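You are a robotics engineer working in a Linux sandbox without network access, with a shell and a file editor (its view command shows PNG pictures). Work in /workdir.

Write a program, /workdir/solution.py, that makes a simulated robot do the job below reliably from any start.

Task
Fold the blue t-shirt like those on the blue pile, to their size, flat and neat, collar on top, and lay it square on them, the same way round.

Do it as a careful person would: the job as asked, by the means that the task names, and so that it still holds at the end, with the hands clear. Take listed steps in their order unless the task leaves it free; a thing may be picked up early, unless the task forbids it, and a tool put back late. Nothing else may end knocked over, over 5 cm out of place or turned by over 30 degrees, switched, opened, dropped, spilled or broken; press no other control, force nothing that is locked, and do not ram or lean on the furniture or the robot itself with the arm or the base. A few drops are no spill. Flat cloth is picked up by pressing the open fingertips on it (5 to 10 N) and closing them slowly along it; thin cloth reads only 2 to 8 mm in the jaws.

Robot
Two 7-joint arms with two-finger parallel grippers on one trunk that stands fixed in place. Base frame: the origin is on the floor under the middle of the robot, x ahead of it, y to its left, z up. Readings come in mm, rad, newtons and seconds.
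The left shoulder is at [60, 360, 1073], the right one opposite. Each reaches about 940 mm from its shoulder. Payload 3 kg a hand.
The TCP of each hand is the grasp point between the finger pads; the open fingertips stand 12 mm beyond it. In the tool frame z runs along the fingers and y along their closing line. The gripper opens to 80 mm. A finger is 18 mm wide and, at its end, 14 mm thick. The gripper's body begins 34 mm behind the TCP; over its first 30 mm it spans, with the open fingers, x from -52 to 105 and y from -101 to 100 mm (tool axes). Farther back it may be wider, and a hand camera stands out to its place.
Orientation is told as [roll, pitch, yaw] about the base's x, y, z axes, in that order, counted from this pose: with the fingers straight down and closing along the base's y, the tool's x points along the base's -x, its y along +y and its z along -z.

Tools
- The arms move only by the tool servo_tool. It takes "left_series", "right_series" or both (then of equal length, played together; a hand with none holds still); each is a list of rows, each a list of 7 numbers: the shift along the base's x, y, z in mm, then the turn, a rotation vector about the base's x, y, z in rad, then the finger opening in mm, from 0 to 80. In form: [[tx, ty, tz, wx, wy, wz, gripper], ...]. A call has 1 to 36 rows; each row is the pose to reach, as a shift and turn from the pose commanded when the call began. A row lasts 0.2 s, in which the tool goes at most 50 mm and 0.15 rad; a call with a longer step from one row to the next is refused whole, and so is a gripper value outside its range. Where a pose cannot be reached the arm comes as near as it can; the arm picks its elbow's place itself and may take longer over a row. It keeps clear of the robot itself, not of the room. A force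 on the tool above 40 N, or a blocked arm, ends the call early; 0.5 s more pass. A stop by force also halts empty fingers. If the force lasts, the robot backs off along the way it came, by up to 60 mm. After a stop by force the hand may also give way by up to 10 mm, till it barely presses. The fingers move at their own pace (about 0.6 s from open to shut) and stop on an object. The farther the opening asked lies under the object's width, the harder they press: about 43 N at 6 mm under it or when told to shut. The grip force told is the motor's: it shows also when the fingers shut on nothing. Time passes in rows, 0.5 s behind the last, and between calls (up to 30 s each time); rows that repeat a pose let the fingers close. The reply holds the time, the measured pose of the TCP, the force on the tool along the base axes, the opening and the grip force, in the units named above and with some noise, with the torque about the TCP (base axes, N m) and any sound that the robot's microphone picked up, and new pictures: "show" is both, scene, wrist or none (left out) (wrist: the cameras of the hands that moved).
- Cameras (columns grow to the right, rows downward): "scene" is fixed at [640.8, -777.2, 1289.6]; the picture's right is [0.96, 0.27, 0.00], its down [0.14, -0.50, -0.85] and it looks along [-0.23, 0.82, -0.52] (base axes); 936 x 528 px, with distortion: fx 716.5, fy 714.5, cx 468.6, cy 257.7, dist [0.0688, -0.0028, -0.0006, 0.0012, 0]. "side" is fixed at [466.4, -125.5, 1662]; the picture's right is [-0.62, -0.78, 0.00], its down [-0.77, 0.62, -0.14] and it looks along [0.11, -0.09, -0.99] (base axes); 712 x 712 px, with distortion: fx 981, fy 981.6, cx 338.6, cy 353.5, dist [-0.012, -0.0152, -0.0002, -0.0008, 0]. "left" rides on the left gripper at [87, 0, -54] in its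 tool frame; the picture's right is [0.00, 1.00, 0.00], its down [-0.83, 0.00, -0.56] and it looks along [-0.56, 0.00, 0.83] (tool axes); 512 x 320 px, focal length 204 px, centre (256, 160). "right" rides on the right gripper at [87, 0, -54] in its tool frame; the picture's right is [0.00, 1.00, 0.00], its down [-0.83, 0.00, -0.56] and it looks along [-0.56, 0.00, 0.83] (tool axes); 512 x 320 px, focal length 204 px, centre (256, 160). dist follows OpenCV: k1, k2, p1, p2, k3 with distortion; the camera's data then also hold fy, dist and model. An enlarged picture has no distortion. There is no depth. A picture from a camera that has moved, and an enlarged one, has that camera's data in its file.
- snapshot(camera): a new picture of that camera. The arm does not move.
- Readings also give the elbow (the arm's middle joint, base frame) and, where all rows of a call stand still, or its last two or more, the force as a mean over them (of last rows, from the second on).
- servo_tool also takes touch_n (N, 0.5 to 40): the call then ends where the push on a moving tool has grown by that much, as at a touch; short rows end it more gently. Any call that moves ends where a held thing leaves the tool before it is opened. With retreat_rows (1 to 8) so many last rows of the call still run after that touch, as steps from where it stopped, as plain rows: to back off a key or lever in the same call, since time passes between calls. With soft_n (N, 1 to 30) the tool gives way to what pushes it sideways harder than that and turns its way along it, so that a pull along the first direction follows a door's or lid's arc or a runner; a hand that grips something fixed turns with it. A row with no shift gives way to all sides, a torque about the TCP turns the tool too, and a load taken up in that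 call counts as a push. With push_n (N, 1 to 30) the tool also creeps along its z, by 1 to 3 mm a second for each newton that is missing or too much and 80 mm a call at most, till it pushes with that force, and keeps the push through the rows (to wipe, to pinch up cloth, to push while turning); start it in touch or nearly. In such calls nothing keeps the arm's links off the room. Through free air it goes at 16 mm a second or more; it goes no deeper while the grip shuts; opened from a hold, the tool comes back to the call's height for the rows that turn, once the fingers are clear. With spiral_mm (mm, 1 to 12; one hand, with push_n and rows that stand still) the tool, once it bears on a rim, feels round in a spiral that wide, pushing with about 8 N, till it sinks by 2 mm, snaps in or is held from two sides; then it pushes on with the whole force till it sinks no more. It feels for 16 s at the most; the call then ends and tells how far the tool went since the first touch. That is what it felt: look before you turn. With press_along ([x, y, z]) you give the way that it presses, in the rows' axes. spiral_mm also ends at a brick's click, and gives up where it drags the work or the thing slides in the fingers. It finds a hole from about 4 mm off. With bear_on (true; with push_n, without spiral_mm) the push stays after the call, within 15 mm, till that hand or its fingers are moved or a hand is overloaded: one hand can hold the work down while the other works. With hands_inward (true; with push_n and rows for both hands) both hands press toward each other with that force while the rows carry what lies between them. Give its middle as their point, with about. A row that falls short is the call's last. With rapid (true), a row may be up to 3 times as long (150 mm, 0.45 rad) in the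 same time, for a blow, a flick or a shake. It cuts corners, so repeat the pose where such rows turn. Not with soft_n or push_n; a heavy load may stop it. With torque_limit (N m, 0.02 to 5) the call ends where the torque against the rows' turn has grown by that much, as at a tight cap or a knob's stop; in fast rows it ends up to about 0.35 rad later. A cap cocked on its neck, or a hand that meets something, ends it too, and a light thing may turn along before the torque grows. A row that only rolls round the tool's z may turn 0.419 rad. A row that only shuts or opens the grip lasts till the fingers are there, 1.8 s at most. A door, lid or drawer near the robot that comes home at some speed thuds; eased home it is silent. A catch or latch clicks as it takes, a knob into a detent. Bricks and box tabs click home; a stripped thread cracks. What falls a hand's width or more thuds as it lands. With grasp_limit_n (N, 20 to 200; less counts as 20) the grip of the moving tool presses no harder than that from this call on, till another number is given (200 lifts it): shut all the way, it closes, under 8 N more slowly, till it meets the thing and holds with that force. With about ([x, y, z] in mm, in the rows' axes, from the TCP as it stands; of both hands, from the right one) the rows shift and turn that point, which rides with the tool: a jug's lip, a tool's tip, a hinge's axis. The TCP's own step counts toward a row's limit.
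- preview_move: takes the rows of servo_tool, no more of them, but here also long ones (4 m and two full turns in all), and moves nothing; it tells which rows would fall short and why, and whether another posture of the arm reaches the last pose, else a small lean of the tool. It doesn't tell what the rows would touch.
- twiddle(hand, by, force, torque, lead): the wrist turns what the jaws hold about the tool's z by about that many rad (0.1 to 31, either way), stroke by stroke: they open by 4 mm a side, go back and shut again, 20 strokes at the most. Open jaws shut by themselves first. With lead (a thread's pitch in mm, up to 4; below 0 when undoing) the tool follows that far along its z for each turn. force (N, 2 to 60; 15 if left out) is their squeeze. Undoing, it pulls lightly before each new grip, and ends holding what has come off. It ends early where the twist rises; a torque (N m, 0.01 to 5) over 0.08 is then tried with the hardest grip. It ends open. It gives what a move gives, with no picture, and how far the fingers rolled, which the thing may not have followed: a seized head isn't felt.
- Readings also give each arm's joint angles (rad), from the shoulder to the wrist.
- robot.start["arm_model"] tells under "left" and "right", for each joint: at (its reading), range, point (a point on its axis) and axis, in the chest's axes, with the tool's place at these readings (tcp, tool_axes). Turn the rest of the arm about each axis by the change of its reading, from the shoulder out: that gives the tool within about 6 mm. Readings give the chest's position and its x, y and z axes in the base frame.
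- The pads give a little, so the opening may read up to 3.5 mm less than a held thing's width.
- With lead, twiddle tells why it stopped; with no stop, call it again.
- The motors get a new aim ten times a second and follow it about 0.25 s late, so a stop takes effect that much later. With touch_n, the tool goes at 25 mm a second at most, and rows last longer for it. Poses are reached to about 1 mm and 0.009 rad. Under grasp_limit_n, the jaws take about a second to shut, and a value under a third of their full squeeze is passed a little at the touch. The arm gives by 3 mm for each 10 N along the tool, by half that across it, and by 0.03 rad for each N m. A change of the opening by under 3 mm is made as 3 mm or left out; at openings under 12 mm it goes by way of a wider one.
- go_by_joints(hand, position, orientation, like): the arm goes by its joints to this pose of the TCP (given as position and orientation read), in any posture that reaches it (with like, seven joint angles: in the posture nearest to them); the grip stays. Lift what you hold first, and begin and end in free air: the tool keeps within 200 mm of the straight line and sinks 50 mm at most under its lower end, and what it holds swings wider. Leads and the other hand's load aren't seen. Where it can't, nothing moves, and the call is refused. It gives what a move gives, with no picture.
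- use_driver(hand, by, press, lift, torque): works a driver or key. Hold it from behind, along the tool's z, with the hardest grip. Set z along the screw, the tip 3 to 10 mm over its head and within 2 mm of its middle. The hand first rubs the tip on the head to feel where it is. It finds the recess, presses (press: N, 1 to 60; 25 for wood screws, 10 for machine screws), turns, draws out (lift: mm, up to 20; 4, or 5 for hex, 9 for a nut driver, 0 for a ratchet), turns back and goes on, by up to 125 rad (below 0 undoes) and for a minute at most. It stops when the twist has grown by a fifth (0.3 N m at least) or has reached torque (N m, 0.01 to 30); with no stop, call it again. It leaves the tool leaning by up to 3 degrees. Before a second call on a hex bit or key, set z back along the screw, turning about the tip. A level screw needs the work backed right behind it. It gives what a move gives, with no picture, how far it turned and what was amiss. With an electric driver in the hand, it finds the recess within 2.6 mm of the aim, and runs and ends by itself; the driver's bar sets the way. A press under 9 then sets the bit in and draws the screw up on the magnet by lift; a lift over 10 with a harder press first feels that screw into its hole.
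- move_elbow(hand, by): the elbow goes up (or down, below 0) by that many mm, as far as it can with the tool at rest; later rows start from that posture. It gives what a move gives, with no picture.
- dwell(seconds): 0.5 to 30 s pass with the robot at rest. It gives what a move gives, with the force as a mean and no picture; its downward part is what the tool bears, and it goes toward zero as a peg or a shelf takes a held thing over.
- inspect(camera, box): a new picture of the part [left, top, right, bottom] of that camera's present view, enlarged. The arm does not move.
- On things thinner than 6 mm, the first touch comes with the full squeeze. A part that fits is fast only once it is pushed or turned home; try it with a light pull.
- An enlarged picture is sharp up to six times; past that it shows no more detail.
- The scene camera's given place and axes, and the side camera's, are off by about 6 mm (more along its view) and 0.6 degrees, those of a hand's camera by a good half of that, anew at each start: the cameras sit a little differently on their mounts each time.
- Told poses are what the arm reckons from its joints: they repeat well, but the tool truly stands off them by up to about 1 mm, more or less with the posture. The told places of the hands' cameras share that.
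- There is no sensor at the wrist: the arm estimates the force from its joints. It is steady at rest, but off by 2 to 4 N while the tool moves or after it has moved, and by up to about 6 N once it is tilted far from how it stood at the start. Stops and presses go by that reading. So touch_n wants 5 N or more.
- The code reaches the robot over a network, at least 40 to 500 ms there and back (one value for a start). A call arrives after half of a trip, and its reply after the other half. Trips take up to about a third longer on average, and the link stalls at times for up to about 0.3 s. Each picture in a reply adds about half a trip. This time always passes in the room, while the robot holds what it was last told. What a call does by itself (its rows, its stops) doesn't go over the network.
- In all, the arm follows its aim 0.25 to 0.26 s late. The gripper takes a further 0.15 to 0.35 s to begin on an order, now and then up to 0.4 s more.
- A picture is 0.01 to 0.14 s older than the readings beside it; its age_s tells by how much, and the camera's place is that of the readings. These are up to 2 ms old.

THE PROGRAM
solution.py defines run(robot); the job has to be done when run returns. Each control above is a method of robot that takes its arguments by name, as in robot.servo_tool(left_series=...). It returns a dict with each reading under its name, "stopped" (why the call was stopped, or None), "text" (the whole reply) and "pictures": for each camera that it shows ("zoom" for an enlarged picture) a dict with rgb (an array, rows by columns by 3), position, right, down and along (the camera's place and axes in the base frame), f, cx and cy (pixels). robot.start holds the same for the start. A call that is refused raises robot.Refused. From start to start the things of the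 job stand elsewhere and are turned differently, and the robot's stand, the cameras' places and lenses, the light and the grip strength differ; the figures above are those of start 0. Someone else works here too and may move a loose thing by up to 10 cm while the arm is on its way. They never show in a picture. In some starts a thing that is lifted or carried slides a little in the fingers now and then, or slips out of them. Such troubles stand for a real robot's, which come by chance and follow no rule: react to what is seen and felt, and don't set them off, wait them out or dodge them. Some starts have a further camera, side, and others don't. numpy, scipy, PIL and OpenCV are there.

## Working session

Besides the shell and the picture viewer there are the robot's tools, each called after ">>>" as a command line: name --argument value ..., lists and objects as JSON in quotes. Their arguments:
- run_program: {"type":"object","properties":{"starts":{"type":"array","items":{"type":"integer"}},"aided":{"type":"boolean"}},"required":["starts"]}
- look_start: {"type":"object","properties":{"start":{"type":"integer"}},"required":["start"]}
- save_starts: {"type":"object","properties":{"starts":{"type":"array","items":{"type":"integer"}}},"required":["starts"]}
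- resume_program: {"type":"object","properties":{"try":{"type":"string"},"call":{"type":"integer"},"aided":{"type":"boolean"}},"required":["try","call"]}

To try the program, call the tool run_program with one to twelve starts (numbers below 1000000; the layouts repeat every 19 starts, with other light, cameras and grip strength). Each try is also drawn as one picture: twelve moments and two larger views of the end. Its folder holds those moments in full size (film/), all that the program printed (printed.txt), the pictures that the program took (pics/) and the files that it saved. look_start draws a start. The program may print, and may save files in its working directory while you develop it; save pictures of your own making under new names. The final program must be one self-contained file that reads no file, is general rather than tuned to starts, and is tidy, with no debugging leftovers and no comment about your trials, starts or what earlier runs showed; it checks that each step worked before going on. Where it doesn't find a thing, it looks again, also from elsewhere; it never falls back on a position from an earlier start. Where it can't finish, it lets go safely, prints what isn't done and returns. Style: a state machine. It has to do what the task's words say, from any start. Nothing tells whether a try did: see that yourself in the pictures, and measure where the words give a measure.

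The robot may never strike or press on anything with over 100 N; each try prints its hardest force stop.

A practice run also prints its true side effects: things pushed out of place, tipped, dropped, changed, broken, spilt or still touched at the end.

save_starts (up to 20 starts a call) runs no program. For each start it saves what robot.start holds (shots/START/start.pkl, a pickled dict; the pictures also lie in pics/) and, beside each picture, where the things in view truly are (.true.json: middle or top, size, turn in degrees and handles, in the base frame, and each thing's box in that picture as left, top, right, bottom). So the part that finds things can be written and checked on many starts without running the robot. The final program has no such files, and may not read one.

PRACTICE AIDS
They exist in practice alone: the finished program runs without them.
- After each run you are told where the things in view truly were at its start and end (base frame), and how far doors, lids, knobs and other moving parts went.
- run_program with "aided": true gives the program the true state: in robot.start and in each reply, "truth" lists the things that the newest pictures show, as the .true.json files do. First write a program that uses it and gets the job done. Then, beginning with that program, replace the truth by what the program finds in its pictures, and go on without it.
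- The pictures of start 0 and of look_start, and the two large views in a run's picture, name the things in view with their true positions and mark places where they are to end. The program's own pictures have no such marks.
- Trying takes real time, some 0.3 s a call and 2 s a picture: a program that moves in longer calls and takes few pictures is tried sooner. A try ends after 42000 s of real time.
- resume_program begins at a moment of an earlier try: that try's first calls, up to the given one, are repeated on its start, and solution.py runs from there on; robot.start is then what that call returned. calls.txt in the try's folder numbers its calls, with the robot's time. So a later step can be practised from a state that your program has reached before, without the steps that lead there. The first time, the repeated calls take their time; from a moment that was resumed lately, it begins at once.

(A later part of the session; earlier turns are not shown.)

```bash
cd /workdir; cat dev/e_job.py
```

```text
# ---------------------------------------------------------------- the job

TOUCH = 13.0  # height of the TCP when the fingertips touch
SHIRT_LENGTH = 427.0
NEAREST = 250.0  # cloth hangs no nearer to the robot than this
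CLOSE_LEAN = 0.3
MOST_LIFTS = 30


def report(*words):
    print(*words)


def hand_line(left, right):
    """The direction from the right hand's place to the left one's."""
    return np.pi / 2 + wrap(angle(left - right) - np.pi / 2)


def area_points(outline):
    """Points spread over the edge and the inside of an outline."""
    outline = np.asarray(outline, "f4")
    low, high = outline.min(0), outline.max(0)
    grid = np.mgrid[low[0]:high[0]:35, low[1]:high[1]:35].reshape(2, -1).T
    inner = [p for p in grid if cv2.pointPolygonTest(outline, tuple(p), True) > 15]
    return np.vstack([resample(outline, 25)[0], *inner])


def trapezium(near, near_half, far, far_half):
    return area_points([[near, -near_half], [far, -far_half], [far, far_half], [near, near_half]])


class Job:
    """The state machine: each state does one step, checks it and returns the next state."""

    def __init__(self, robot):
        self.robot, self.arms = robot, Arms(robot)
        self.holding, self.twist = set(), {}
        self.lifts = self.misses = self.ropes = self.spreads = self.hem_lays = 0
        self.table = self.pile = self.pile_top = None
        self.view = self.shirt = self.layout = self.grip = None
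        self.clutter = self.room = None
        self.pile_moved = False

    # ------------------------------------------------------------ looking

    def go(self, goals):
        """Take hands to their poses; one that is idle and empty goes aside."""
        idle = {h: parked(h) for h in HANDS if h not in goals and h not in self.holding}
        level = self.table + 160 if self.table else max(self.arms.pose[h][2] for h in HANDS)
        return self.arms.travel({**idle, **goals}, level)

    def photograph(self, hand, eye, zooms=ZOOMS):
        """Pictures with the hand's camera looking straight down from eye."""
        pose = np.array([0, 0, 0, -SIDE[hand] * np.pi, 0.55, 0, 80])
        pose[:3] = eye - tool_axes(pose) @ CAMERA
        other = balls(OTHER[hand], self.arms.pose[OTHER[hand]])
        while self.holding and gap(balls(hand, pose), other) < 50 and abs(pose[1] - eye[1]) < 250:
            pose[1] += 25 * SIDE[hand]
        self.go({hand: pose})
        whole = dict(self.robot.snapshot(camera=hand)["pictures"][hand])
        whole["rgb"] = whole["rgb"][:FINGERS_ROW]
        return [whole] + [self.robot.inspect(camera=hand, box=box)["pictures"]["zoom"] for box in zooms]

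    def look(self, above=3.0):
        """See the work place anew with a free hand's camera, and find the shirt in it."""
        hand = "left" if "right" in self.holding else "right"
        x, y = max(self.edge + 120, 390), self.middle[1] + 50 * SIDE[hand] * len(self.holding)
        for eye in ([x, y], [x - 90, y - 100], [x + 100, y + 200]):
            view = View(self.photograph(hand, at(eye, self.table + (540 if self.holding else 580))), self.table + above)
            top = view.shown_at(self.pile.outline(), self.pile_top)
            pile = filled(cv2.convexHull(np.vstack([self.pile.outline(), top]).astype("f4"))[:, 0])
            self.pile_moved = not self.holding and grown(view.blue | view.yellow, 25)[filled(top)].mean() < 0.96
            cloth = blobs(view.blue & ~grown(pile, 10) & self.worktop, 4000)
            if cloth:
                self.view, self.shirt = view, Patch(view, cloth[0])
                if not self.holding:
                    self.map_clutter(view, self.shirt.mask)
                return self.shirt
        self.shirt = None
        return None

    def map_clutter(self, view, shirt):
        """Note what else stands on the table, and how much room is left round it."""
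        things = view.seen & ~view.green & ~view.grey & ~grown(shirt, 8) & (GRID[..., 0] > self.edge + 15)
        self.clutter = self.clutter & ~(view.seen & ~grown(shirt, 8))
        for thing in blobs(things, 150):
            self.clutter |= thing
        taken = self.clutter | filled(self.pile.outline()) | (~self.worktop & (GRID[..., 0] > self.edge))
        self.room = CELL * (ndi.distance_transform_edt(~taken) - ndi.distance_transform_edt(taken))

    def heights(self, points):
        """How high things may stand at these places."""
        own = self.pile.own(points[:, :2]) - [self.pile.length / 2, 0]
        on_pile = np.all(np.abs(own) < [self.pile.length / 2 + 15, self.pile.width / 2 + 15], axis=1)
        return np.where(on_pile, self.pile_top + 5, self.table + 55 * self.clutter[cell(points)])

    def find_spot(self, footprint, reaches, directions, inside, least=0.0):
        """The frame in which a footprint keeps clearest of other things and within the arms' reach.

        reaches holds (hand, point, farthest); the points inside have to be well on the table,
        and at least that far ahead of the robot.
        """
        origins = GRID[::7, ::7].reshape(-1, 2)
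        origins = origins[(np.abs(origins[:, 0] - self.edge - 130) < 150)
                          & (np.abs(origins[:, 1] - self.middle[1]) < 400)]
        best = (np.inf, None)
        for direction in directions:
            places = origins[:, None] + footprint @ turn(direction).T
            cost = np.sum(np.clip(20 - self.room[cell(places)], 0, None) ** 2, 1) / 60
            cost += np.sum(np.clip(self.edge + 20 - places[..., 0], 0, None), 1) / 15
            cost += 40 * abs(direction - np.mean(directions))
            nearest = origins[:, 0] + np.min(np.asarray(inside) @ turn(direction)[0])
            cost += 30 * np.clip(max(self.edge + 35, least) - nearest, 0, None) + 0.7 * (origins[:, 0] - self.edge)
            for hand, point, farthest in reaches:
                away = np.linalg.norm(origins + turn(direction) @ point - shoulder(hand)[:2], axis=1)
                cost += 2 * np.clip(away - farthest, 0, None) + 0.5 * np.clip(330 - away, 0, None)
                cost += 0.1 * np.clip(away - farthest + 80, 0, None)
            if cost.min() < best[0]:
                best = (cost.min(), Frame(origins[np.argmin(cost)], direction))
        return best[1]

    # ------------------------------------------------------------ handling

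    def plan(self, grips, slack=np.pi / 2, base=None):
        """(cost, poses) for pinching at {hand: (place, yaw)}, or None."""
        z = (base or self.table) + TOUCH + 2
        return plan_pinch({h: (at(xy, z), yaw) for h, (xy, yaw) in grips.items()}, slack, self.heights,
                          {h: self.arms.pose[h] for h in self.holding})

    def plan_pair(self, left, right, slack=np.pi / 2, base=None):
        """A pinch with both hands, each closing across the line between them."""
        line = hand_line(left, right)
        if not -0.5 < line < np.pi + 0.2 or min(left[0], right[0]) < self.edge + 12:
            return None
        plan = self.plan({"left": (left, line - np.pi), "right": (right, line)}, slack, base)
        lifted = plan and {h: pose + 110 * np.eye(7)[2] for h, pose in plan[1].items()}
        return plan if plan and arms_gap(lifted) > 5 else None

    def pinch(self, poses, opening=36.0):
        """Press the open fingertips on the cloth and close them; True if every hand has cloth."""
        arms = self.arms
        self.lifts += 1
        high = {h: np.r_[pose[:2], pose[2] + 110, pose[3:6], opening] for h, pose in poses.items()}
        if not (self.go(high) and arms.move({h: {"z": poses[h][2] + 65} for h in poses})):
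            return False
        for hand, pose in poses.items():
            for _ in range(2):
                arms.move({hand: {"z": pose[2] - 12}, "step": 10}, touch_n=5)
                if arms.pose[hand][2] < pose[2] + 30:
                    break
        still = {h: {} for h in poses}
        arms.move({**still, "rows": 2}, {**{h: {"grip": 0} for h in poses}, "rows": 5},
                  {**still, "rows": 2}, push_n=7)
        self.holding |= set(poses)
        line = hand_line(arms.place("left"), arms.place("right"))
        self.twist.update({h: arms.pose[h][3] - line for h in poses})
        self.misses = 0 if self.has_cloth(poses) else self.misses + 1
        return not self.misses

    def has_cloth(self, hands):
        return all(self.arms.width(h) > 0.6 for h in hands)

    def carry(self, *legs, **options):
        """Move with cloth in the fingers; True if it is still there."""
        return self.arms.move(*legs, **options) and self.has_cloth(self.holding)

    def let_go(self, hands, opening=30.0):
        hands = list(hands)
        self.holding -= set(hands)
        if hands:
            self.arms.move({**{h: {"grip": opening} for h in hands}, "rows": 1},
                           {**{h: {} for h in hands}, "rows": 3},
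                           {**{h: {"z": self.arms.pose[h][2] + 60} for h in hands}, "step": 25})

    def pair_leg(self, middle, line, span, z, **options):
        """A leg that has the hands span apart on a line; close together, their wrists lean apart."""
        return {**{h: {"p": at(middle + SIDE[h] * span / 2 * heading(line), z), "yaw": line + self.twist[h],
                       "lean": -SIDE[h] * heading(line) * CLOSE_LEAN * (span < 200)} for h in HANDS}, **options}

    def close_pair(self, left, right, base):
        """Poses for pinching at two places that lie close together."""
        line = hand_line(left, right)
        return {h: within_reach(h, np.array([*place, base + TOUCH + 2, line - np.pi * (h == "left"),
                                             *(-SIDE[h] * CLOSE_LEAN * heading(line)), 40.0]))
                for h, place in zip(HANDS, (left, right))}

    def above_things(self, legs):
        """The legs, raised where the hands would come down on the table, the pile or the clutter."""
        for k, leg in enumerate(legs):
            for hand, rows in self.arms.rows(legs[:k + 1]).items():
                for pose in rows[-2:] if hand in leg and "p" in leg[hand] else ():
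                    deep = sunk(pose - 8 * np.eye(7)[2], np.vstack([FINGERTIPS * [2, 1, 1], UNDERSIDE]), self.heights)
                    leg[hand]["p"] = at(leg[hand]["p"], max(leg[hand]["p"][2], pose[2] + deep if deep else 0))
        return legs

    def span(self):
        return dist(self.arms.place("left")[:2], self.arms.place("right")[:2])

    def hang(self, over, aim, height, span):
        """Lift the cloth with both hands till it hangs over a place, the hands on the line aim."""
        arms = self.arms
        left, right = arms.place("left")[:2], arms.place("right")[:2]
        middle, apart, line = (left + right) / 2, dist(left, right), hand_line(left, right)
        ways = []
        for twist in (self.twist, {"left": -np.pi, "right": 0.0}):
            for rise in ([0.6, 0.9, 1, 1, 1], [0.25, 0.35, 0.55, 0.85, 1], [0.2, 0.2, 0.25, 0.4, 1]):
                self.twist = twist
                legs = [{h: {"z": self.table + 100} for h in HANDS}]
                for t, part in zip(np.linspace(0, 1, 5), rise):
                    legs.append(self.pair_leg(middle + (over - middle) * t, line + (aim - line) * t,
                                              apart + (span - apart) * t, self.table + height * part))
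                    for h in HANDS:
                        legs[-1][h]["lean"] = arms.pose[h][4:6] * min(1.0, 2 - 2 * part)
                ways.append((min(arms.clearance(legs), 20), legs, twist))
        clear, legs, self.twist = max(ways, key=lambda way: way[0])
        return clear > -10 and self.carry(*legs)

    def lay(self, spot, aim, depth, span, far):
        """Touch the hanging cloth down that far along a spot, and draw it out to the spot's origin.

        An end that comes to the table's edge is then set back from it.
        """
        def leg(along, height, **options):
            return self.pair_leg(spot.place([along, 0]), aim, span, self.table + height, **options)

        while far > 220 and max(dist(leg(far, 0)[h]["p"][:2], shoulder(h)[:2]) for h in HANDS) > 905:
            far -= 10
        steep, back = min(depth - 35, far - 20), max(0.0, self.edge + 50 - spot.origin[0])
        return self.carry(*self.above_things([
            leg(far, depth + 50), leg(far, depth + 50, rows=3), leg(far - 10, depth, step=30),
            leg(far - 55, steep, step=30), leg(90, 105, step=35), leg(30, 50, step=35), leg(0, 30, step=20),
            leg(back / 2, 30 + back / 4, step=20), leg(back, 25, step=20)]))

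    def spread_spot(self, span, depth):
        ends = [[0, span / 2], [0, -span / 2]]
        reaches = [("left", ends[0], 820), ("right", ends[1], 820), ("left", [depth, span / 2], 900),
                   ("right", [depth, -span / 2], 900), ("left", [330, 145], 840), ("right", [330, -145], 840)]
        shape = [[-15, span / 2], [-15, -span / 2], [100, -175], [depth, -175], [depth, 175], [100, 175]]
        return self.find_spot(area_points(shape), reaches, np.linspace(-0.2, 0.3, 6), np.add(ends, [60, 0]), NEAREST + 80)

    # ------------------------------------------------------------ states

    def survey(self):
        """Find the mat, the table's height and its edge."""
        z = min(self.arms.pose[h][2] for h in HANDS)
        for x, y in ((430, -20), (650, 150), (650, -250)):
            pictures = [self.photograph("right", np.array([x, y - shift, 1340.0]), ())[0] for shift in (0, 220)]
            rows, columns = cell([[x + 380, y + 150], [x + 50, y - 370]])
            rough = level_of(pictures, GRID[rows[0]:rows[1], columns[0]:columns[1]], np.arange(z - 550, z - 50, 5.0))
            view = View(pictures, rough)
            mats = blobs(ndi.binary_closing(view.green, iterations=3), 60000)
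            if not mats:
                continue
            low, high = np.percentile(GRID[mats[0]], [0.2, 99.8], axis=0)
            bare = np.minimum(ndi.distance_transform_edt(mats[0]) * CELL, 90)
            away = np.linalg.norm(GRID - shoulder("right")[:2], axis=2)
            spot = GRID[np.unravel_index(np.argmax(bare - np.abs(away - 600) / 8), bare.shape)]
            self.table = rough
            self.table = self.feel("right", spot, rough + 45, rough - 30)
            if self.table is not None:
                self.edge, self.middle = low[0] - 22, (low + high) / 2 + [0, 130]
                self.worktop = np.all((GRID > low - [150, 0]) & (GRID < high + [80, 330]), axis=2)
                self.clutter = np.zeros_like(self.worktop)
                return self.find_pile
        report("Not done: the table's mat was not found.")
        return None

    def feel(self, hand, place, highest, lowest):
        """The height of the surface at a place, by touch; None if nothing is met."""
        pose = within_reach(hand, np.array([*place, highest + TOUCH, -SIDE[hand] * 1.7, 0, 0, 20]))
        self.go({hand: pose + [0, 0, 100, 0, 0, 0, 0]})
        self.arms.move({hand: aim_at(pose)})
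        self.arms.move({hand: {"z": lowest + TOUCH}, "step": 3}, touch_n=6)
        return self.arms.place(hand)[2] - TOUCH if self.arms.now["stopped"] else None

    def pile_pictures(self, near):
        return self.photograph("left", at([max(near[0] - 20, 400), near[1]], self.table + 540))

    def measure_pile(self, pictures, top):
        """The pile's rectangle, from its fold toward its collar; None if nothing like it shows."""
        view = View(pictures, top - 8)
        found = []
        for cloth in blobs(view.blue, 20000):
            patch = Patch(view, cloth)
            if patch.gear is not None:
                box = cv2.boxPoints(cv2.minAreaRect(patch.points.astype("f4")))
                long_side = max(box[1] - box[0], box[2] - box[1], key=np.linalg.norm)
                pile = Oblong(patch, angle(long_side * np.sign(long_side @ (patch.centre - patch.gear))))
                if pile.fill > 0.87 and 1.05 < pile.length / pile.width < 1.4:
                    found.append(pile)
        return max(found, key=lambda pile: pile.fill, default=None)

    def find_pile(self):
        """Tell the pile from the crumpled shirt by its straight sides, and feel its height."""
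        for shift in (300, 100, 500, -100):
            eye = [self.edge + 200, min(self.middle[1] + shift, 350)]
            pile = self.measure_pile(self.pile_pictures(eye), self.table + 40)
            if not pile:
                continue
            pictures = self.pile_pictures(pile.middle())
            top = self.feel("left", pile.middle(), self.table + 85, self.table + 8)
            self.pile = top and self.measure_pile(pictures, top)
            if self.pile:
                self.pile_top = top
                return self.assess
        report("Not done: the pile of folded shirts was not found.")
        return None

    def assess(self):
        """With empty hands, see how the shirt lies and choose the next step."""
        self.let_go(self.holding)
        if self.lifts > MOST_LIFTS:
            report("Not done: the shirt could not be spread, folded and laid on the pile.")
            return None
        if not self.look():
            report("Not done: the shirt was not found.")
            return None
        if self.pile_moved:
            self.lifts += 1
            return self.find_pile
        hem = find_hem(self.shirt)
        state = hem is not None and self.choose_by_hem(hem)
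        if not state and self.shirt.area > 60000 and self.spreads < 3:
            state = self.choose_pair()
        return state or self.hang_by_corner

    def choose_by_hem(self, hem):
        """The next step for a shirt whose hem shows, or None."""
        shirt = self.shirt
        direction = angle(hem[0] - hem[1]) - np.pi / 2
        frame = Frame(hem.mean(0) - SHIRT_LENGTH * heading(direction), direction)
        self.layout = Layout(shirt, frame.origin, frame.direction)
        if shirt.gear is None and abs(wrap(direction)) < 0.6 and self.lies_flat():
            return self.fold_sides
        if self.hem_lays > 3:
            return None
        lettering = np.all(np.abs(frame.own(shirt.ink) - [205, 0]) < [22, 70], axis=1).sum() * CELL ** 2
        face_up = shirt.gear is not None and dist(frame.own(shirt.gear), [135, 0]) < 55 and lettering > 120
        places = [tip + (P("hem", 24) + 8 * (self.misses % 3)) * shirt.inward(tip) for tip in hem[::-1 if face_up else 1]]
        for order, state in ((1, self.lay_by_hem), (-1, self.lay_sideways)):
            plan = self.plan_pair(*places[::order])
            if plan:
                self.grip = plan[1]
                return state
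        return None

    def lies_flat(self):
        own = self.layout.own(self.shirt.edge)
        widths = [np.ptp(own[np.abs(own[:, 0] - along) < 8, 1]) if own[:, 0].min() < along else 0
                  for along in (230, 300, 370)]
        sleeves = own[own[:, 0] < 190, 1]
        return (self.layout.overlap > 0.86 and min(widths) > 290 and self.layout.shown["neck", 0] > 0.6
                and min(sleeves.max(), -sleeves.min()) > 180)

    def corner_places(self):
        """(worth, tip, place to pinch) for the corners of the shirt that lie well on the table."""
        found = []
        for sharpness, tip in self.shirt.corners():
            place = tip + (26 + 14 * (self.misses % 3)) * self.shirt.inward(tip)
            if place[0] > self.edge + 15:
                found.append((sharpness - max(0.0, 40 - self.room[cell(place)]) / 15, tip, place))
        return found

    def choose_pair(self):
        """A corner that hung lowest is a true one; with the one farthest from it, it opens the shirt."""
        corners = self.corner_places()
        pairs = [(a[0] + b[0] + max(a[1][0], b[1][0]) / 120 + dist(a[1], b[1]) / 150, a[2], b[2])
                 for a in corners for b in corners
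                 if dist(a[1], b[1]) > 260 and max(a[1][0], b[1][0]) > self.shirt.centre[0] + 40]
        for _, left, right in sorted(pairs, key=lambda pair: -pair[0])[:8]:
            plan = self.plan_pair(left, right)
            if plan:
                self.grip = plan[1]
                return self.spread
        return None

    def best_corner(self, hand, merit):
        """Poses for pinching the corner of most merit that the hand can get at."""
        best = (-np.inf, None)
        for worth, tip, place in self.corner_places():
            if all(dist(tip, self.arms.place(h)[:2]) > 140 for h in self.holding):
                plan = self.plan({hand: (place, yaw_to_face(hand, place - tip))})
                if plan:
                    best = max(best, (worth + merit(tip) - 0.03 * plan[0], plan[1]), key=lambda item: item[0])
        return best[1]

    def hang_by_corner(self):
        """Begin anew from a corner in the right hand."""
        self.ropes = 2 if self.shirt.area < 60000 else 1 + self.lifts % 2
        self.spreads = self.hem_lays = 0
        self.grip = self.best_corner("right", lambda tip: 0.0)
        return self.draw_out

    def draw_out(self):
        """Hang the shirt from the right hand and draw it out on the table like a rope."""
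        if not (self.grip and self.pinch(self.grip, 44)):
            self.lifts += not self.grip
            return self.assess
        self.ropes -= 1
        reaches = [("right", [410, 0], 850), ("left", [410, 0], 790), ("right", [0, 0], 780)]
        spot = self.find_spot(trapezium(-30, 50, 440, 100), reaches, np.linspace(0.5, 1.3, 9), [[-20, 50]])

        def leg(along, height, **options):
            return {"right": {"p": at(spot.place([along, 0]), self.table + height), "yaw": spot.direction,
                              "lean": (0, 0)}, **options}

        if not self.carry({"right": {"z": self.table + 400}}, leg(410, 570), leg(410, 570, rows=2), leg(380, 490),
                          leg(0, 130, step=35)):
            return self.recover
        self.twist["right"] = 0.0
        return self.take_tail

    def take_tail(self):
        """Take the drawn-out shirt by its other end, which is a true corner."""
        if not self.look():
            return self.recover
        held = self.arms.place("right")[:2]
        if self.ropes <= 0:
            self.grip = self.best_corner("left", lambda tip: dist(tip, held) / 150)
            return self.spread
        self.carry({"right": {"z": self.table + 60}})
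        self.let_go(["right"], 60)
        self.grip = self.best_corner("right", lambda tip: dist(tip, held) / 150)
        return self.draw_out

    def spread(self):
        """Stretch the shirt between two of its corners and lay it out toward the robot."""
        if not self.grip:
            return self.recover
        if not self.pinch(self.grip, 44):
            self.let_go(self.grip, 44)
            return self.take_tail if self.holding and self.misses < 3 else self.recover
        self.spreads += 1
        spot = self.spread_spot(450, 330)
        over, aim = spot.place([230, 0]), spot.direction + np.pi / 2
        if not self.hang(over, aim, 500, np.clip(self.span(), 240, 440)):
            return self.recover
        self.arms.move(self.pair_leg(over, aim, 470, self.table + 500, step=20), touch_n=6)
        span = self.span() - 20
        depth = 330 if span > 400 else 430
        spot = self.spread_spot(span, depth)
        laid = self.has_cloth(HANDS) and self.lay(spot, spot.direction + np.pi / 2, depth, span, depth + 30)
        return self.assess if laid else self.recover

    def recover(self):
        """After a slip or a stop, put the shirt down on the free part of the mat."""
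        kept = [h for h in ("right", "left") if h in self.holding and self.has_cloth([h])][:1]
        self.let_go(self.holding - set(kept), 60)
        self.lifts += 1
        for hand in kept:
            self.go({})
            spot = self.find_spot(trapezium(0, 130, 300, 130), [(hand, [230, 0], 800)], [0.0], [[0, 0]])
            self.arms.move({hand: {"z": self.table + 560}}, {hand: {"p": at(spot.place([230, 0]), self.table + 560)}},
                           {hand: {"p": at(spot.place([70, 0]), self.table + 110)}})
        return self.assess

    def lay_by_hem(self):
        """Hang the shirt by its hem and draw it out away from the robot, face down."""
        if not self.pinch(self.grip, 34):
            return self.assess
        self.hem_lays += 1
        span = P("span", 284)
        length = SHIRT_LENGTH - 17
        reaches = [(h, [length, span / 2 * SIDE[h]], 900) for h in HANDS]
        spot = self.find_spot(area_points(OUTLINE), reaches, np.linspace(-0.4, 0.4, 9), [[50, 70], [50, -70]], NEAREST + 160)
        aim, first = spot.direction + np.pi / 2, max(-45.0, NEAREST - spot.origin[0])

        def leg(along, height, **options):
            return self.pair_leg(spot.place([along, 0]), aim, span, self.table + height, **options)

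        laid = self.hang(spot.place([130, 0]), aim, 500, span) and self.carry(*self.above_things([
            leg(first, 500), leg(first, 500, rows=3), leg(first + 10, 415, step=30), leg(35, 380, step=30),
            leg(length - 50, 66, step=30), leg(length, 22, step=20)]))
        return self.assess if laid else self.recover

    def lay_sideways(self):
        """Lay the hem's corners one behind the other, so that the hands can change places."""
        if not self.pinch(self.grip, 34):
            return self.assess
        self.hem_lays += 1
        span = 284
        ends = [[0, span / 2], [0, -span / 2]]
        reaches = [(h, end, 860) for h in HANDS for end in ends]
        spot = self.find_spot(trapezium(-60, 170, 300, 160), reaches, [0.1 - np.pi / 2], ends)
        aim = spot.direction + np.pi / 2
        laid = self.hang(spot.place([150, 0]), aim, 470, span) and self.lay(spot, aim, 410, span, 270)
        return self.assess if laid else self.recover
```

```bash
cd /workdir; cat dev/a_geom.py dev/b_arms.py
```

```text
"""Spread a crumpled t-shirt, fold it and lay it on the pile of folded ones.

Lengths are in mm and angles in rad, in the robot's base frame.
"""
import cv2
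import numpy as np
from scipy import ndimage as ndi
from scipy.spatial import cKDTree
from scipy.spatial.transform import Rotation

HANDS = ("left", "right")
SIDE = {"left": 1.0, "right": -1.0}
OTHER = {"left": "right", "right": "left"}


# ---------------------------------------------------------------- geometry

def unit(v):
    return np.asarray(v, float) / max(np.linalg.norm(v), 1e-9)


def heading(a):
    return np.array([np.cos(a), np.sin(a)])


def angle(v):
    return float(np.arctan2(v[1], v[0]))


def wrap(a, period=2 * np.pi):
    return (a + period / 2) % period - period / 2


def turn(a):
    return np.array([[np.cos(a), -np.sin(a)], [np.sin(a), np.cos(a)]])


def dist(a, b):
    return float(np.linalg.norm(np.asarray(a) - np.asarray(b)))


def at(xy, z):
    return np.array([xy[0], xy[1], z], float)


# ---------------------------------------------------------------- arms
# A pose is [x, y, z, yaw, lean x, lean y, opening]; the fingertips lean from
# straight down along the lean vector.

DOWN = np.diag([-1.0, 1.0, -1.0])
CAMERA = np.array([87.0, 0.0, -54.0])
WRIST_RANGE = (265.0, 712.0)
UPPER_ARM, FOREARM = 327.0, 393.0
HAND_BALLS = np.array([[0, -50, -75, 52], [0, 0, -75, 52], [0, 50, -75, 52], [0, 0, -15, 25],
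                       [87, 0, -54, 35], [0, 0, -150, 55], [0, 0, -215, 58]], float)
UNDERSIDE = np.array([[x, y, -34] for x in (-35, 35) for y in (-100, -50, 0, 50, 100)]
                     + [[-52, 0, -34], [105, 0, -34]], float)
FINGERTIPS = np.array([[x, y, 12] for x in (-9, 9) for y in (-30, 30)], float)
SIDESTEPS = np.array([[30, 0], [-30, 0], [0, 30], [0, -30]]) @ np.eye(2, 7)


def shoulder(hand):
    return np.array([60.0, 360.0 * SIDE[hand], 1073.0])


def azimuth(hand, p):
    return angle(np.asarray(p)[:2] - shoulder(hand)[:2])


def tool_axes(pose):
    tilt = Rotation.from_rotvec([pose[5], -pose[4], 0]).as_matrix()
    spin = np.eye(3)
    spin[:2, :2] = turn(pose[3])
    return tilt @ spin @ DOWN


def wrist(hand, pose):
    z = tool_axes(pose)[:, 2]
    flange = pose[:3] - 207 * z
    back = shoulder(hand) - flange
    return flange + 88 * unit(back - z * (back @ z))


def stretch(hand, pose):
    return dist(wrist(hand, pose), shoulder(hand))


def yaw_range(hand, p):
    middle = azimuth(hand, p) - 0.785 * SIDE[hand]
    return middle - 2.65, middle + 2.65


def within_reach(hand, pose):
    """The pose with its yaw, its lean and at last its place changed as little as the arm needs."""
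    pose = pose.copy()
    pose[3] = np.clip(pose[3], *yaw_range(hand, pose))
    outward = heading(azimuth(hand, pose))
    for _ in range(200):
        reach = stretch(hand, pose)
        if WRIST_RANGE[0] <= reach <= WRIST_RANGE[1]:
            break
        sign = np.sign(reach - WRIST_RANGE[1])
        if sign * pose[4:6] @ outward < 0.75:
            pose[4:6] += 0.01 * sign * outward
        else:
            pose[:2] -= 2 * sign * outward
    return pose


def balls(hand, pose):
    """Spheres (x, y, z, radius) round the hand and the forearm."""
    low = wrist(hand, pose)
    line = unit(low - shoulder(hand))
    reach = stretch(hand, pose)
    along = (reach ** 2 + UPPER_ARM ** 2 - FOREARM ** 2) / (2 * reach)
    up = unit(np.array([0, 0, 1.0]) - line * line[2])
    elbow = shoulder(hand) + along * line + up * np.sqrt(max(UPPER_ARM ** 2 - along ** 2, 0))
    arm = [[*(low + (elbow - low) * t), 62 + 30 * t] for t in np.linspace(0, 1, 6)]
    centres = pose[:3] + HAND_BALLS[:, :3] @ tool_axes(pose).T
    return np.vstack([np.c_[centres, HAND_BALLS[:, 3]], arm])


def gap(a, b):
    apart = np.linalg.norm(a[:, None, :3] - b[None, :, :3], axis=2)
    return float((apart - a[:, None, 3] - b[None, :, 3]).min())


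def arms_gap(poses):
    return gap(*(balls(h, poses[h]) for h in HANDS))


def sunk(pose, points, heights):
    """How far the lowest of these points of the hand lies under the things there."""
    placed = pose[:3] + points @ tool_axes(pose).T
    return max(0.0, np.max(heights(placed) - placed[:, 2]))


def yaw_to_close(hand, direction):
    """The handiest yaw at which the fingers close along a direction."""
    usual = -SIDE[hand] * 1.7
    return usual + wrap(angle(direction) + np.pi / 2 - usual, np.pi)


def yaw_to_face(hand, direction):
    """The yaw at which the fingers close across a direction, with the camera behind them."""
    usual = -SIDE[hand] * np.pi / 2
    return usual + wrap(angle(direction) - usual)


def table_poses(hand, p, wish, slack, heights):
    """(cost, pose) for pinching at p with level fingertips, closing within slack of yaw wish."""
    found = []
    low, high = yaw_range(hand, p)
    for change in np.arange(-15, 16) * np.pi / 8:
        yaw, off = wish + change, abs(wrap(change, np.pi))
        if off > slack + 1e-6 or not low <= yaw <= high:
            continue
        for lean in (0, -0.2, 0.2, -0.4, -0.6, -0.7):
            pose = np.array([*p, yaw, *(lean * heading(yaw)), 40.0])
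            if WRIST_RANGE[0] <= stretch(hand, pose) <= WRIST_RANGE[1]:
                deep = sunk(pose, np.vstack([UNDERSIDE, FINGERTIPS]), heights)
                if deep < 20:
                    strain = max(0.0, stretch(hand, pose) - 698) / 30
                    found.append((off + 0.15 * abs(change) + 1.5 * abs(lean) + deep / 10 + strain, pose))
    return sorted(found, key=lambda item: item[0])


def plan_pinch(targets, slack, heights, fixed=None):
    """(cost, poses) for targets {hand: (point, yaw)}, or None if they cannot be met."""
    options = {h: [(c, pose, balls(h, pose))
                   for c, pose in table_poses(h, *targets[h], slack, heights)] for h in targets}
    for h, pose in (fixed or {}).items():
        options[h] = [(0.0, pose, balls(h, pose))]
    if not all(options.values()):
        return None
    if len(options) == 1:
        return next((found[0][0], {h: found[0][1]}) for h, found in options.items())
    best = None
    for left in options["left"]:
        for right in options["right"]:
            cost = left[0] + right[0]
            if best and cost >= best[0]:
                break
            clear = gap(left[2], right[2])
            cost += max(0.0, 60 - clear) / 30
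            if clear >= 25 and (not best or cost < best[0]):
                poses = {"left": left[1], "right": right[1]}
                best = (cost, {h: poses[h] for h in targets})
    return best


def row_count(begin, end, step, swing=0.135):
    return int(np.ceil(max(dist(begin[:3], end[:3]) / step, dist(begin[3:6], end[3:6]) / swing)))


class Arms:
    """Moves the hands through waypoints and keeps the newest readings."""

    def __init__(self, robot):
        self.robot = robot
        self.now = robot.start
        self.pose = {}
        for hand in HANDS:
            self.read_pose(hand, 80.0 if self.width(hand) > 16 else 0.0)

    def width(self, hand):
        return self.now[hand + "_grip_width"]

    def place(self, hand):
        return self.pose[hand][:3].copy()

    def read_pose(self, hand, opening):
        p = np.array(self.now[hand + "_position"], float)
        axes = Rotation.from_euler("xyz", self.now[hand + "_orientation"]).as_matrix() @ DOWN
        lean = unit(axes[:2, 2]) * np.arccos(np.clip(-axes[2, 2], -1, 1))
        spin = Rotation.from_rotvec([lean[1], -lean[0], 0]).as_matrix().T @ axes @ DOWN
        middle = np.mean(yaw_range(hand, p))
        self.pose[hand] = np.array([*p, middle + wrap(angle(spin[:2, 0]) - middle), *lean, opening])

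    def rows(self, legs):
        """Poses of each moving hand, row by row, through legs [{hand: changes, options}]."""
        hands = [h for h in HANDS if any(h in leg for leg in legs)]
        aim = {h: self.pose[h].copy() for h in hands}
        rows = {h: [self.pose[h]] for h in hands}
        for leg in legs:
            begin = {h: aim[h].copy() for h in hands}
            for h in hands:
                for key, part in (("p", slice(0, 3)), ("z", 2), ("yaw", 3), ("lean", slice(4, 6)),
                                  ("grip", 6)):
                    aim[h][part] = leg.get(h, {}).get(key, aim[h][part])
            count = max(leg.get("rows", 1), *(row_count(begin[h], aim[h], leg.get("step", 45)) for h in hands))
            for k in range(1, count + 1):
                ends = {h: within_reach(h, begin[h] + (aim[h] - begin[h]) * k / count) for h in hands}
                parts = max(1, *(row_count(rows[h][-1], ends[h], 49, 0.145) for h in hands))
                for h in hands:
                    rows[h] += list(np.linspace(rows[h][-1], ends[h], parts + 1)[1:])
        return {h: rows[h][1:] for h in hands}

    def move(self, *legs, **options):
        """Run the legs; False if the motion was cut short."""
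        rows = self.rows(legs)
        for first in range(0, len(next(iter(rows.values()))), 36):
            series = {}
            for h in rows:
                base, part = self.pose[h], rows[h][first:first + 36]
                back = tool_axes(base).T
                series[h + "_series"] = [
                    [*(r[:3] - base[:3]).tolist(),
                     *Rotation.from_matrix(tool_axes(r) @ back).as_rotvec().tolist(),
                     float(np.clip(r[6], 0, 80))] for r in part]
                self.pose[h] = part[-1]
            self.now = self.robot.servo_tool(show="none", **series, **options)
            short = bool(self.now["stopped"]) or "out of reach" in self.now["text"]
            if short or "push_n" in options:
                for h in rows:
                    self.read_pose(h, self.pose[h][6])
            if short:
                return False
        return True

    def clearance(self, legs):
        """The least gap between the two arms on the way through the legs."""
        rows = self.rows(legs)
        count = len(next(iter(rows.values())))
        return min(arms_gap({**self.pose, **{h: rows[h][k] for h in rows}}) for k in range(count))

    def travel(self, goals, level):
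        """Bring empty hands to their poses above the level, in an order that keeps them apart."""
        clear = {h: self.pose[h].copy() for h in HANDS}
        for hand in goals:
            clear[hand][2] = max(clear[hand][2], level)
        for _ in range(8):
            if arms_gap(clear) < 70:
                clear = max(({**clear, h: clear[h] + step} for h in goals for step in SIDESTEPS), key=arms_gap)
        rise = {h: {"p": clear[h][:3]} for h in goals}
        to = {h: aim_at(goals[h]) for h in goals}
        aside = {h: aim_at(parked(h)) for h in goals}
        orders = [[to], [{h: to[h]} for h in goals], [{h: to[h]} for h in reversed(goals)],
                  [aside, to], [{h: aside[h]} for h in goals] + [to],
                  [{h: aside[h]} for h in reversed(goals)] + [to]]
        gaps = []
        for order in orders:
            gaps.append(self.clearance([rise, *order]))
            if gaps[-1] >= min(20, arms_gap(self.pose) - 3):
                break
        arrived = self.move(rise, *orders[int(np.argmax(gaps))])
        for hand in goals:
            self.raise_elbow(hand)
        return arrived

    def raise_elbow(self, hand):
        """Bring back an elbow that has wandered from above the arm."""
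        if dist(self.now[hand + "_elbow"], balls(hand, self.pose[hand])[-1, :3]) > 110:
            try:
                self.now = self.robot.move_elbow(hand=hand, by=300)
            except self.robot.Refused:
                pass


def aim_at(pose):
    return {"p": pose[:3], "yaw": pose[3], "lean": pose[4:6], "grip": pose[6]}


def parked(hand):
    return np.array([440.0, 600.0 * SIDE[hand], 1170.0, -SIDE[hand] * np.pi * 0.6, 0.0, 0.0, 80.0])
```

```bash
cd /workdir; cat dev/c_eyes.py dev/d_shirt.py dev/x_dev.py
```

```text
# ---------------------------------------------------------------- pictures
# Pictures are redrawn as seen from straight above: rows run toward the robot,
# columns to its right.

CELL = 1.5
FAR, LEFT = 1150.0, 600.0
GRID = np.stack(np.meshgrid(FAR - CELL * np.arange(700), LEFT - CELL * np.arange(1000),
                            indexing="ij"), -1)
ZOOMS = ([128, 0, 384, 160], [128, 60, 384, 220])
FINGERS_ROW = 220
MAT_TINT = (1.29, 1.15)  # green over red and over blue, in white light


def cell(xy):
    """Row and column of base-frame points."""
    index = np.rint((np.array([FAR, LEFT]) - np.asarray(xy)[..., :2]) / CELL).astype(int)
    return (np.clip(index[..., 0], 0, GRID.shape[0] - 1),
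            np.clip(index[..., 1], 0, GRID.shape[1] - 1))


def filled(outline):
    area = np.zeros(GRID.shape[:2], "u1")
    cv2.fillPoly(area, [np.stack(cell(outline)[::-1], 1)], 1)
    return area > 0


def grown(mask, by):
    return cv2.distanceTransform((~mask).astype("u1"), cv2.DIST_L2, 5) <= by / CELL


def blobs(mask, least):
    """Connected parts of at least that area, largest first."""
    labels, _ = ndi.label(ndi.binary_opening(mask, iterations=2))
    areas = np.bincount(labels.ravel()) * CELL ** 2
    return [labels == k for k in np.argsort(-areas) if k and areas[k] >= least]


def sample(picture, points):
    """The picture's colours at a grid of points in the room; black where it does not see them."""
    ray = points - np.asarray(picture["position"])
    depth = np.maximum(ray @ np.asarray(picture["along"]), 1e-3)
    u = picture["f"] * (ray @ np.asarray(picture["right"])) / depth + picture["cx"] - 0.5
    v = picture["f"] * (ray @ np.asarray(picture["down"])) / depth + picture["cy"] - 0.5
    height, width = picture["rgb"].shape[:2]
    colours = cv2.remap(picture["rgb"], u.astype("f4"), v.astype("f4"), cv2.INTER_LINEAR)
    return colours * ((u >= 0) & (u <= width - 1) & (v >= 0) & (v <= height - 1))[..., None]


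def level_of(pictures, region, levels):
    """The height at which two pictures agree best over a grid of places."""
    def detail(picture, z):
        grey = sample(picture, np.dstack([region, np.full(region.shape[:2], z)])).mean(2)
        seen = ndi.binary_erosion(grey > 0, iterations=6)
        return np.tanh((ndi.gaussian_filter(grey, 1) - ndi.gaussian_filter(grey, 3)) / 3) * seen

    def agreement(z):
        a, b = (detail(picture, z) for picture in pictures)
        both = (a != 0) & (b != 0)
        return np.sum(a * b) / np.sqrt(np.sum(a[both] ** 2) * np.sum(b[both] ** 2) + 1)

    return float(max(levels, key=agreement))


class View:
    """Pictures of one camera pose, redrawn on the level plane at height z."""

    def __init__(self, pictures, z):
        self.z, self.eye = z, np.asarray(pictures[0]["position"])
        points = np.dstack([GRID, np.full(GRID.shape[:2], z)])
        self.rgb = np.zeros(points.shape, np.uint8)
        for picture in pictures:
            colours = sample(picture, points)
            seen = colours.any(2)
            both = seen & self.rgb.any(2)
            exposure = self.rgb[both].mean() / colours[both].mean() if both.any() else 1.0
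            self.rgb[seen] = np.clip(colours[seen] * exposure, 0, 255)
        self.seen = ndi.binary_erosion(self.rgb.any(2), iterations=3)
        r, g, b = np.moveaxis(cv2.GaussianBlur(self.rgb, (0, 0), 1).astype(float) + 3, -1, 0)
        mat = (g > 1.12 * r) & (g > b)
        if mat.sum() > 5000:
            r = r * np.clip(np.median(g[mat] / r[mat]) / MAT_TINT[0], 0.85, 1.15)
            b = b * np.clip(np.median(g[mat] / b[mat]) / MAT_TINT[1], 0.85, 1.15)
        self.light = (r + g + b) / 3
        self.blue = (b / g > 1.22) & (b / r > 1.45)
        self.green = (g / r > 1.13) & (g / b > 1.05)
        self.yellow = (r / b > 1.7) & (g / b > 1.4)
        self.grey = np.maximum.reduce([r, g, b]) < 1.3 * np.minimum.reduce([r, g, b])

    def shown_at(self, xy, z):
        """Where points at height z appear in this view."""
        return self.eye[:2] + (xy - self.eye[:2]) * (self.eye[2] - self.z) / (self.eye[2] - z)

    def with_print(self, cloth):
        """A blue mask together with the yellow and white print in it."""
        between = ~grown(~grown(cloth, 45), 45)
        white = self.grey & (self.light > 1.9 * np.median(self.light[cloth]))
        ink = grown(between & (self.yellow | white), 4) & between
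        return blobs(ndi.binary_fill_holes(cloth | ink), 0)[0]


# ---------------------------------------------------------------- the shirt
# Shirt coordinates: along, from the collar's tips to the hem, and across.

HALF_OUTLINE = np.array([[16, 0], [12, 32], [0, 52], [17, 66], [40, 131], [104, 246], [180, 196],
                         [168, 160], [427, 161]], float)
OUTLINE = np.vstack([HALF_OUTLINE, (HALF_OUTLINE * [1, -1])[:0:-1]])


def resample(loop, spacing):
    """Evenly spaced points round a closed line, with their outward normals."""
    loop = np.asarray(loop, float)
    ahead = np.roll(loop, -1, 0)
    if np.sum(loop[:, 0] * ahead[:, 1] - loop[:, 1] * ahead[:, 0]) < 0:
        loop = loop[::-1]
    closed = np.vstack([loop, loop[:1]])
    run = np.r_[0, np.cumsum(np.linalg.norm(np.diff(closed, axis=0), axis=1))]
    marks = np.linspace(0, run[-1], max(8, int(run[-1] / spacing)), endpoint=False)
    points = np.stack([np.interp(marks, run, closed[:, k]) for k in (0, 1)], 1)
    tangent = ndi.gaussian_filter1d(points, 4.0 / spacing, axis=0, order=1, mode="wrap")
    normals = tangent[:, ::-1] * [1, -1]
    return points, normals / np.maximum(np.linalg.norm(normals, axis=1, keepdims=True), 1e-9)


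EDGE, EDGE_NORMALS = resample(OUTLINE, 5.0)


def edge_near(point, radius):
    return np.linalg.norm(EDGE - point, axis=1) < radius


PARTS = {("neck", 0): edge_near([10, 0], 85)}
for _side in (1, -1):
    PARTS["sleeve", _side] = edge_near([145, 200 * _side], 78)
    PARTS["shoulder", _side] = edge_near([40, 131 * _side], 50)
    PARTS["hem", _side] = edge_near([427, 161 * _side], 70)


class Patch:
    """A piece of cloth in a view from above."""

    def __init__(self, view, blue):
        self.mask = mask = view.with_print(blue)
        self.ink = GRID[ndi.binary_erosion(mask, iterations=4) & ~view.blue]
        gears = blobs(view.yellow & mask, 300)
        self.gear = GRID[gears[0]].mean(0) if gears else None
        self.points = GRID[mask]
        self.centre = self.points.mean(0)
        self.area = mask.sum() * CELL ** 2
        rim = max(cv2.findContours(mask.astype("u1"), cv2.RETR_EXTERNAL, cv2.CHAIN_APPROX_NONE)[0],
                  key=len)[:, 0]
        self.edge, self.normals = resample(GRID[rim[:, 1], rim[:, 0]], 3.0)
        self.tree = cKDTree(np.c_[self.edge, 12 * self.normals])

    def inward(self, tip, radius=35):
        return unit(self.points[np.linalg.norm(self.points - tip, axis=1) < radius].mean(0) - tip)

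    def inside_edge(self, near, depth):
        """The point that deep inside the nearest bit of the edge."""
        rim = self.edge[np.argmin(np.linalg.norm(self.edge - near, axis=1))]
        return rim + depth * self.inward(rim)

    def corners(self):
        """(sharpness, point) of the outline's outward corners, sharpest first."""
        before, after = np.roll(self.edge, 10, 0) - self.edge, np.roll(self.edge, -10, 0) - self.edge
        bend = -np.sum((before + after) * self.normals, 1) / 60
        peaks = (bend == ndi.maximum_filter1d(bend, 13, mode="wrap")) & (bend > 0.35)
        return sorted(zip(bend[peaks], self.edge[peaks]), key=lambda item: -item[0])


class Frame:
    """Coordinates on the table: along a direction from an origin, and across to its left."""

    def __init__(self, origin, direction):
        self.origin, self.direction = np.asarray(origin, float), direction

    def place(self, points):
        return self.origin + np.asarray(points, float) @ turn(self.direction).T

    def own(self, points):
        return (np.asarray(points, float) - self.origin) @ turn(self.direction)


class Oblong(Frame):
    """The rectangle of a folded patch, from the middle of its end that lies against the direction."""

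    def __init__(self, patch, direction):
        for _ in range(3):
            off = wrap(np.arctan2(*patch.normals.T[::-1]) - direction - np.pi / 2, np.pi)
            direction += np.mean(off[np.abs(off) < 0.3]) if (np.abs(off) < 0.3).any() else 0.0
        edge, normals = patch.edge @ turn(direction), patch.normals @ turn(direction)

        def side(axis, sign):
            return sign * np.percentile(sign * edge[sign * normals[:, axis] > 0.8, axis], 70)

        near, left, right = side(0, -1), side(1, 1), side(1, -1)
        super().__init__(turn(direction) @ [near, (left + right) / 2], direction)
        self.length, self.width = edge[:, 0].max() - near, left - right
        self.fill = patch.area / (self.length * self.width)

    def middle(self):
        return self.place([self.length / 2, 0])

    def outline(self):
        return self.place([[a * self.length, c * self.width / 2]
                           for a, c in ((0, 1), (1, 1), (1, -1), (0, -1))])


class Layout(Frame):
    """The flat shirt's outline set on a patch, and how well each part of it shows there."""

    def __init__(self, patch, origin, direction):
        super().__init__(origin, direction)
        for limit in (18, 14, 11, 9, 9):
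            apart, index = self.pair_up(patch)
            near = apart < limit
            if near.sum() < 10:
                break
            mine, normals = self.place(EDGE[near]), patch.normals[index[near]]
            middle = mine.mean(0)
            lever = np.sum((mine - middle) @ turn(np.pi / 2).T * normals, 1) / 100
            terms = np.c_[normals, lever]
            miss = np.sum((patch.edge[index[near]] - mine) * normals, 1)
            step = np.linalg.solve(terms.T @ terms + 0.5 * np.eye(3), terms.T @ miss)
            self.origin = middle + step[:2] + turn(step[2] / 100) @ (self.origin - middle)
            self.direction += step[2] / 100
        fit = np.clip((15 - self.pair_up(patch)[0]) / 8, 0, 1)
        self.shown = {part: float(fit[where].mean()) for part, where in PARTS.items()}
        area = filled(self.place(OUTLINE))
        self.overlap = float((patch.mask & area).sum() / (patch.mask | area).sum())
        self.inside = float(area[patch.mask].mean())

    def pair_up(self, patch):
        normals = EDGE_NORMALS @ turn(self.direction).T
        return patch.tree.query(np.c_[self.place(EDGE), 12 * normals])


def find_hem(patch):
    """The hem's corners, left one first as seen from the collar, or None.

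    The hem is a straight edge of the body's width with a straight side square to each end.
    """
    def straight(first, count):
        run = patch.edge[(first + np.sign(count) * np.arange(abs(count) + 1)) % len(patch.edge)]
        line = Frame(run[0], angle(run[-1] - run[0]))
        return line, np.abs(line.own(run)[:, 1]).max()

    corners = [patch.tree.query(np.r_[tip, 0, 0])[1] for _, tip in patch.corners()]
    best = (1.0, None)
    for first in corners:
        for last in corners:
            count = (last - first) % len(patch.edge)
            length = dist(patch.edge[first], patch.edge[last])
            if not 255 < length < 345 or 3 * count > length + 45:
                continue
            hem, bow = straight(first, count)
            sides = straight(first - 6, -30), straight(last + 6, 30)
            skew = [wrap(side.direction - hem.direction - np.pi / 2) for side, _ in sides]
            width = dist(*(side.place([45, 0]) for side, _ in sides))
            flaw = max(bow / 22, max(np.abs(skew)) / 0.5, abs(skew[0] - skew[1]) / 0.5,
                       max(bow for _, bow in sides) / 12, abs(width - 315) / 40)
            best = min(best, (flaw, patch.edge[[last, first]]), key=lambda item: item[0])
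    return best[1]
# ================= development hooks
import time, pickle
T0 = time.time()
def LOG(*a):
    with open('log.txt', 'a') as f: print(*a, file=f)
def I(v): return np.rint(np.asarray(v, float)).astype(int).tolist()
class Spy:
    def __init__(s, robot): s.robot = robot; s.start = robot.start; s.Refused = robot.Refused; s.n = 0; s.t = robot.start['time_s']; s.truth = None; s.k = 0; s.seed = int(abs(robot.start['left_position'][0]*10 + robot.start['right_position'][1]*10))
    def __getattr__(s, name):
        f = getattr(s.robot, name)
        def call(**kw):
            r = f(**kw); s.n += 1; s.t = r.get('time_s', s.t)
            for l in r['text'].split('\n'):
                if name == 'move_elbow' and l.startswith('time_s'): LOG('   elbow', kw['hand'], np.round(r[kw['hand']+'_joint angles'], 1))
                elif name != 'move_elbow' and 'out of reach' in l or (l.startswith('stopped') and 'as was asked' not in l): LOG('   !! #%d' % s.n, l[:210])
            for t in r.get('truth') or []:
                if t['name'] == 'blue t-shirt': s.truth = t
            return r
        return call
    def tr(s):
        t = s.truth
        if t: LOG('   truth', I(t['own_corners'] + [t['neck']]) if 'own_corners' in t else '', {k: v for k, v in t.items() if k not in ('name', 'own_corners', 'neck', 'box', 'handles')})
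```

```bash
cd /workdir; python3 tops.py 600 3 runs/018_start44/top_0[1-6]*.jpg; cat runs/018_start44/calls.txt | tail -50 | cut -c1-200
```

```text
59 181.2 s servo_tool
60 185.2 s servo_tool
61 193.2 s servo_tool
62 198.0 s servo_tool
63 206.9 s servo_tool
64 208.4 s servo_tool
65 215.8 s servo_tool
66 220.9 s servo_tool
67 221.4 s snapshot
68 222.1 s inspect
69 222.8 s inspect
70 225.5 s servo_tool
71 226.0 s snapshot
72 228.6 s servo_tool
73 230.2 s move_elbow
74 230.7 s snapshot
75 236.0 s servo_tool
76 237.8 s servo_tool
77 242.7 s servo_tool
78 247.7 s servo_tool
79 248.2 s snapshot
80 248.8 s inspect
81 249.5 s inspect
82 252.9 s servo_tool
83 253.4 s snapshot
84 254.0 s inspect
85 254.8 s inspect
86 258.5 s servo_tool
87 259.1 s snapshot
88 259.8 s inspect
89 260.4 s inspect
90 265.1 s servo_tool
91 266.7 s servo_tool
92 271.5 s servo_tool
93 275.8 s servo_tool
94 276.2 s snapshot
95 276.9 s inspect
96 277.6 s inspect
97 281.5 s servo_tool
98 281.9 s snapshot
99 282.6 s inspect
100 283.3 s inspect
101 287.9 s servo_tool
102 288.3 s snapshot
103 289.1 s inspect
104 289.8 s inspect
105 294.3 s servo_tool
106 295.9 s servo_tool
107 300.3 s servo_tool
108 305.0 s servo_tool
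```

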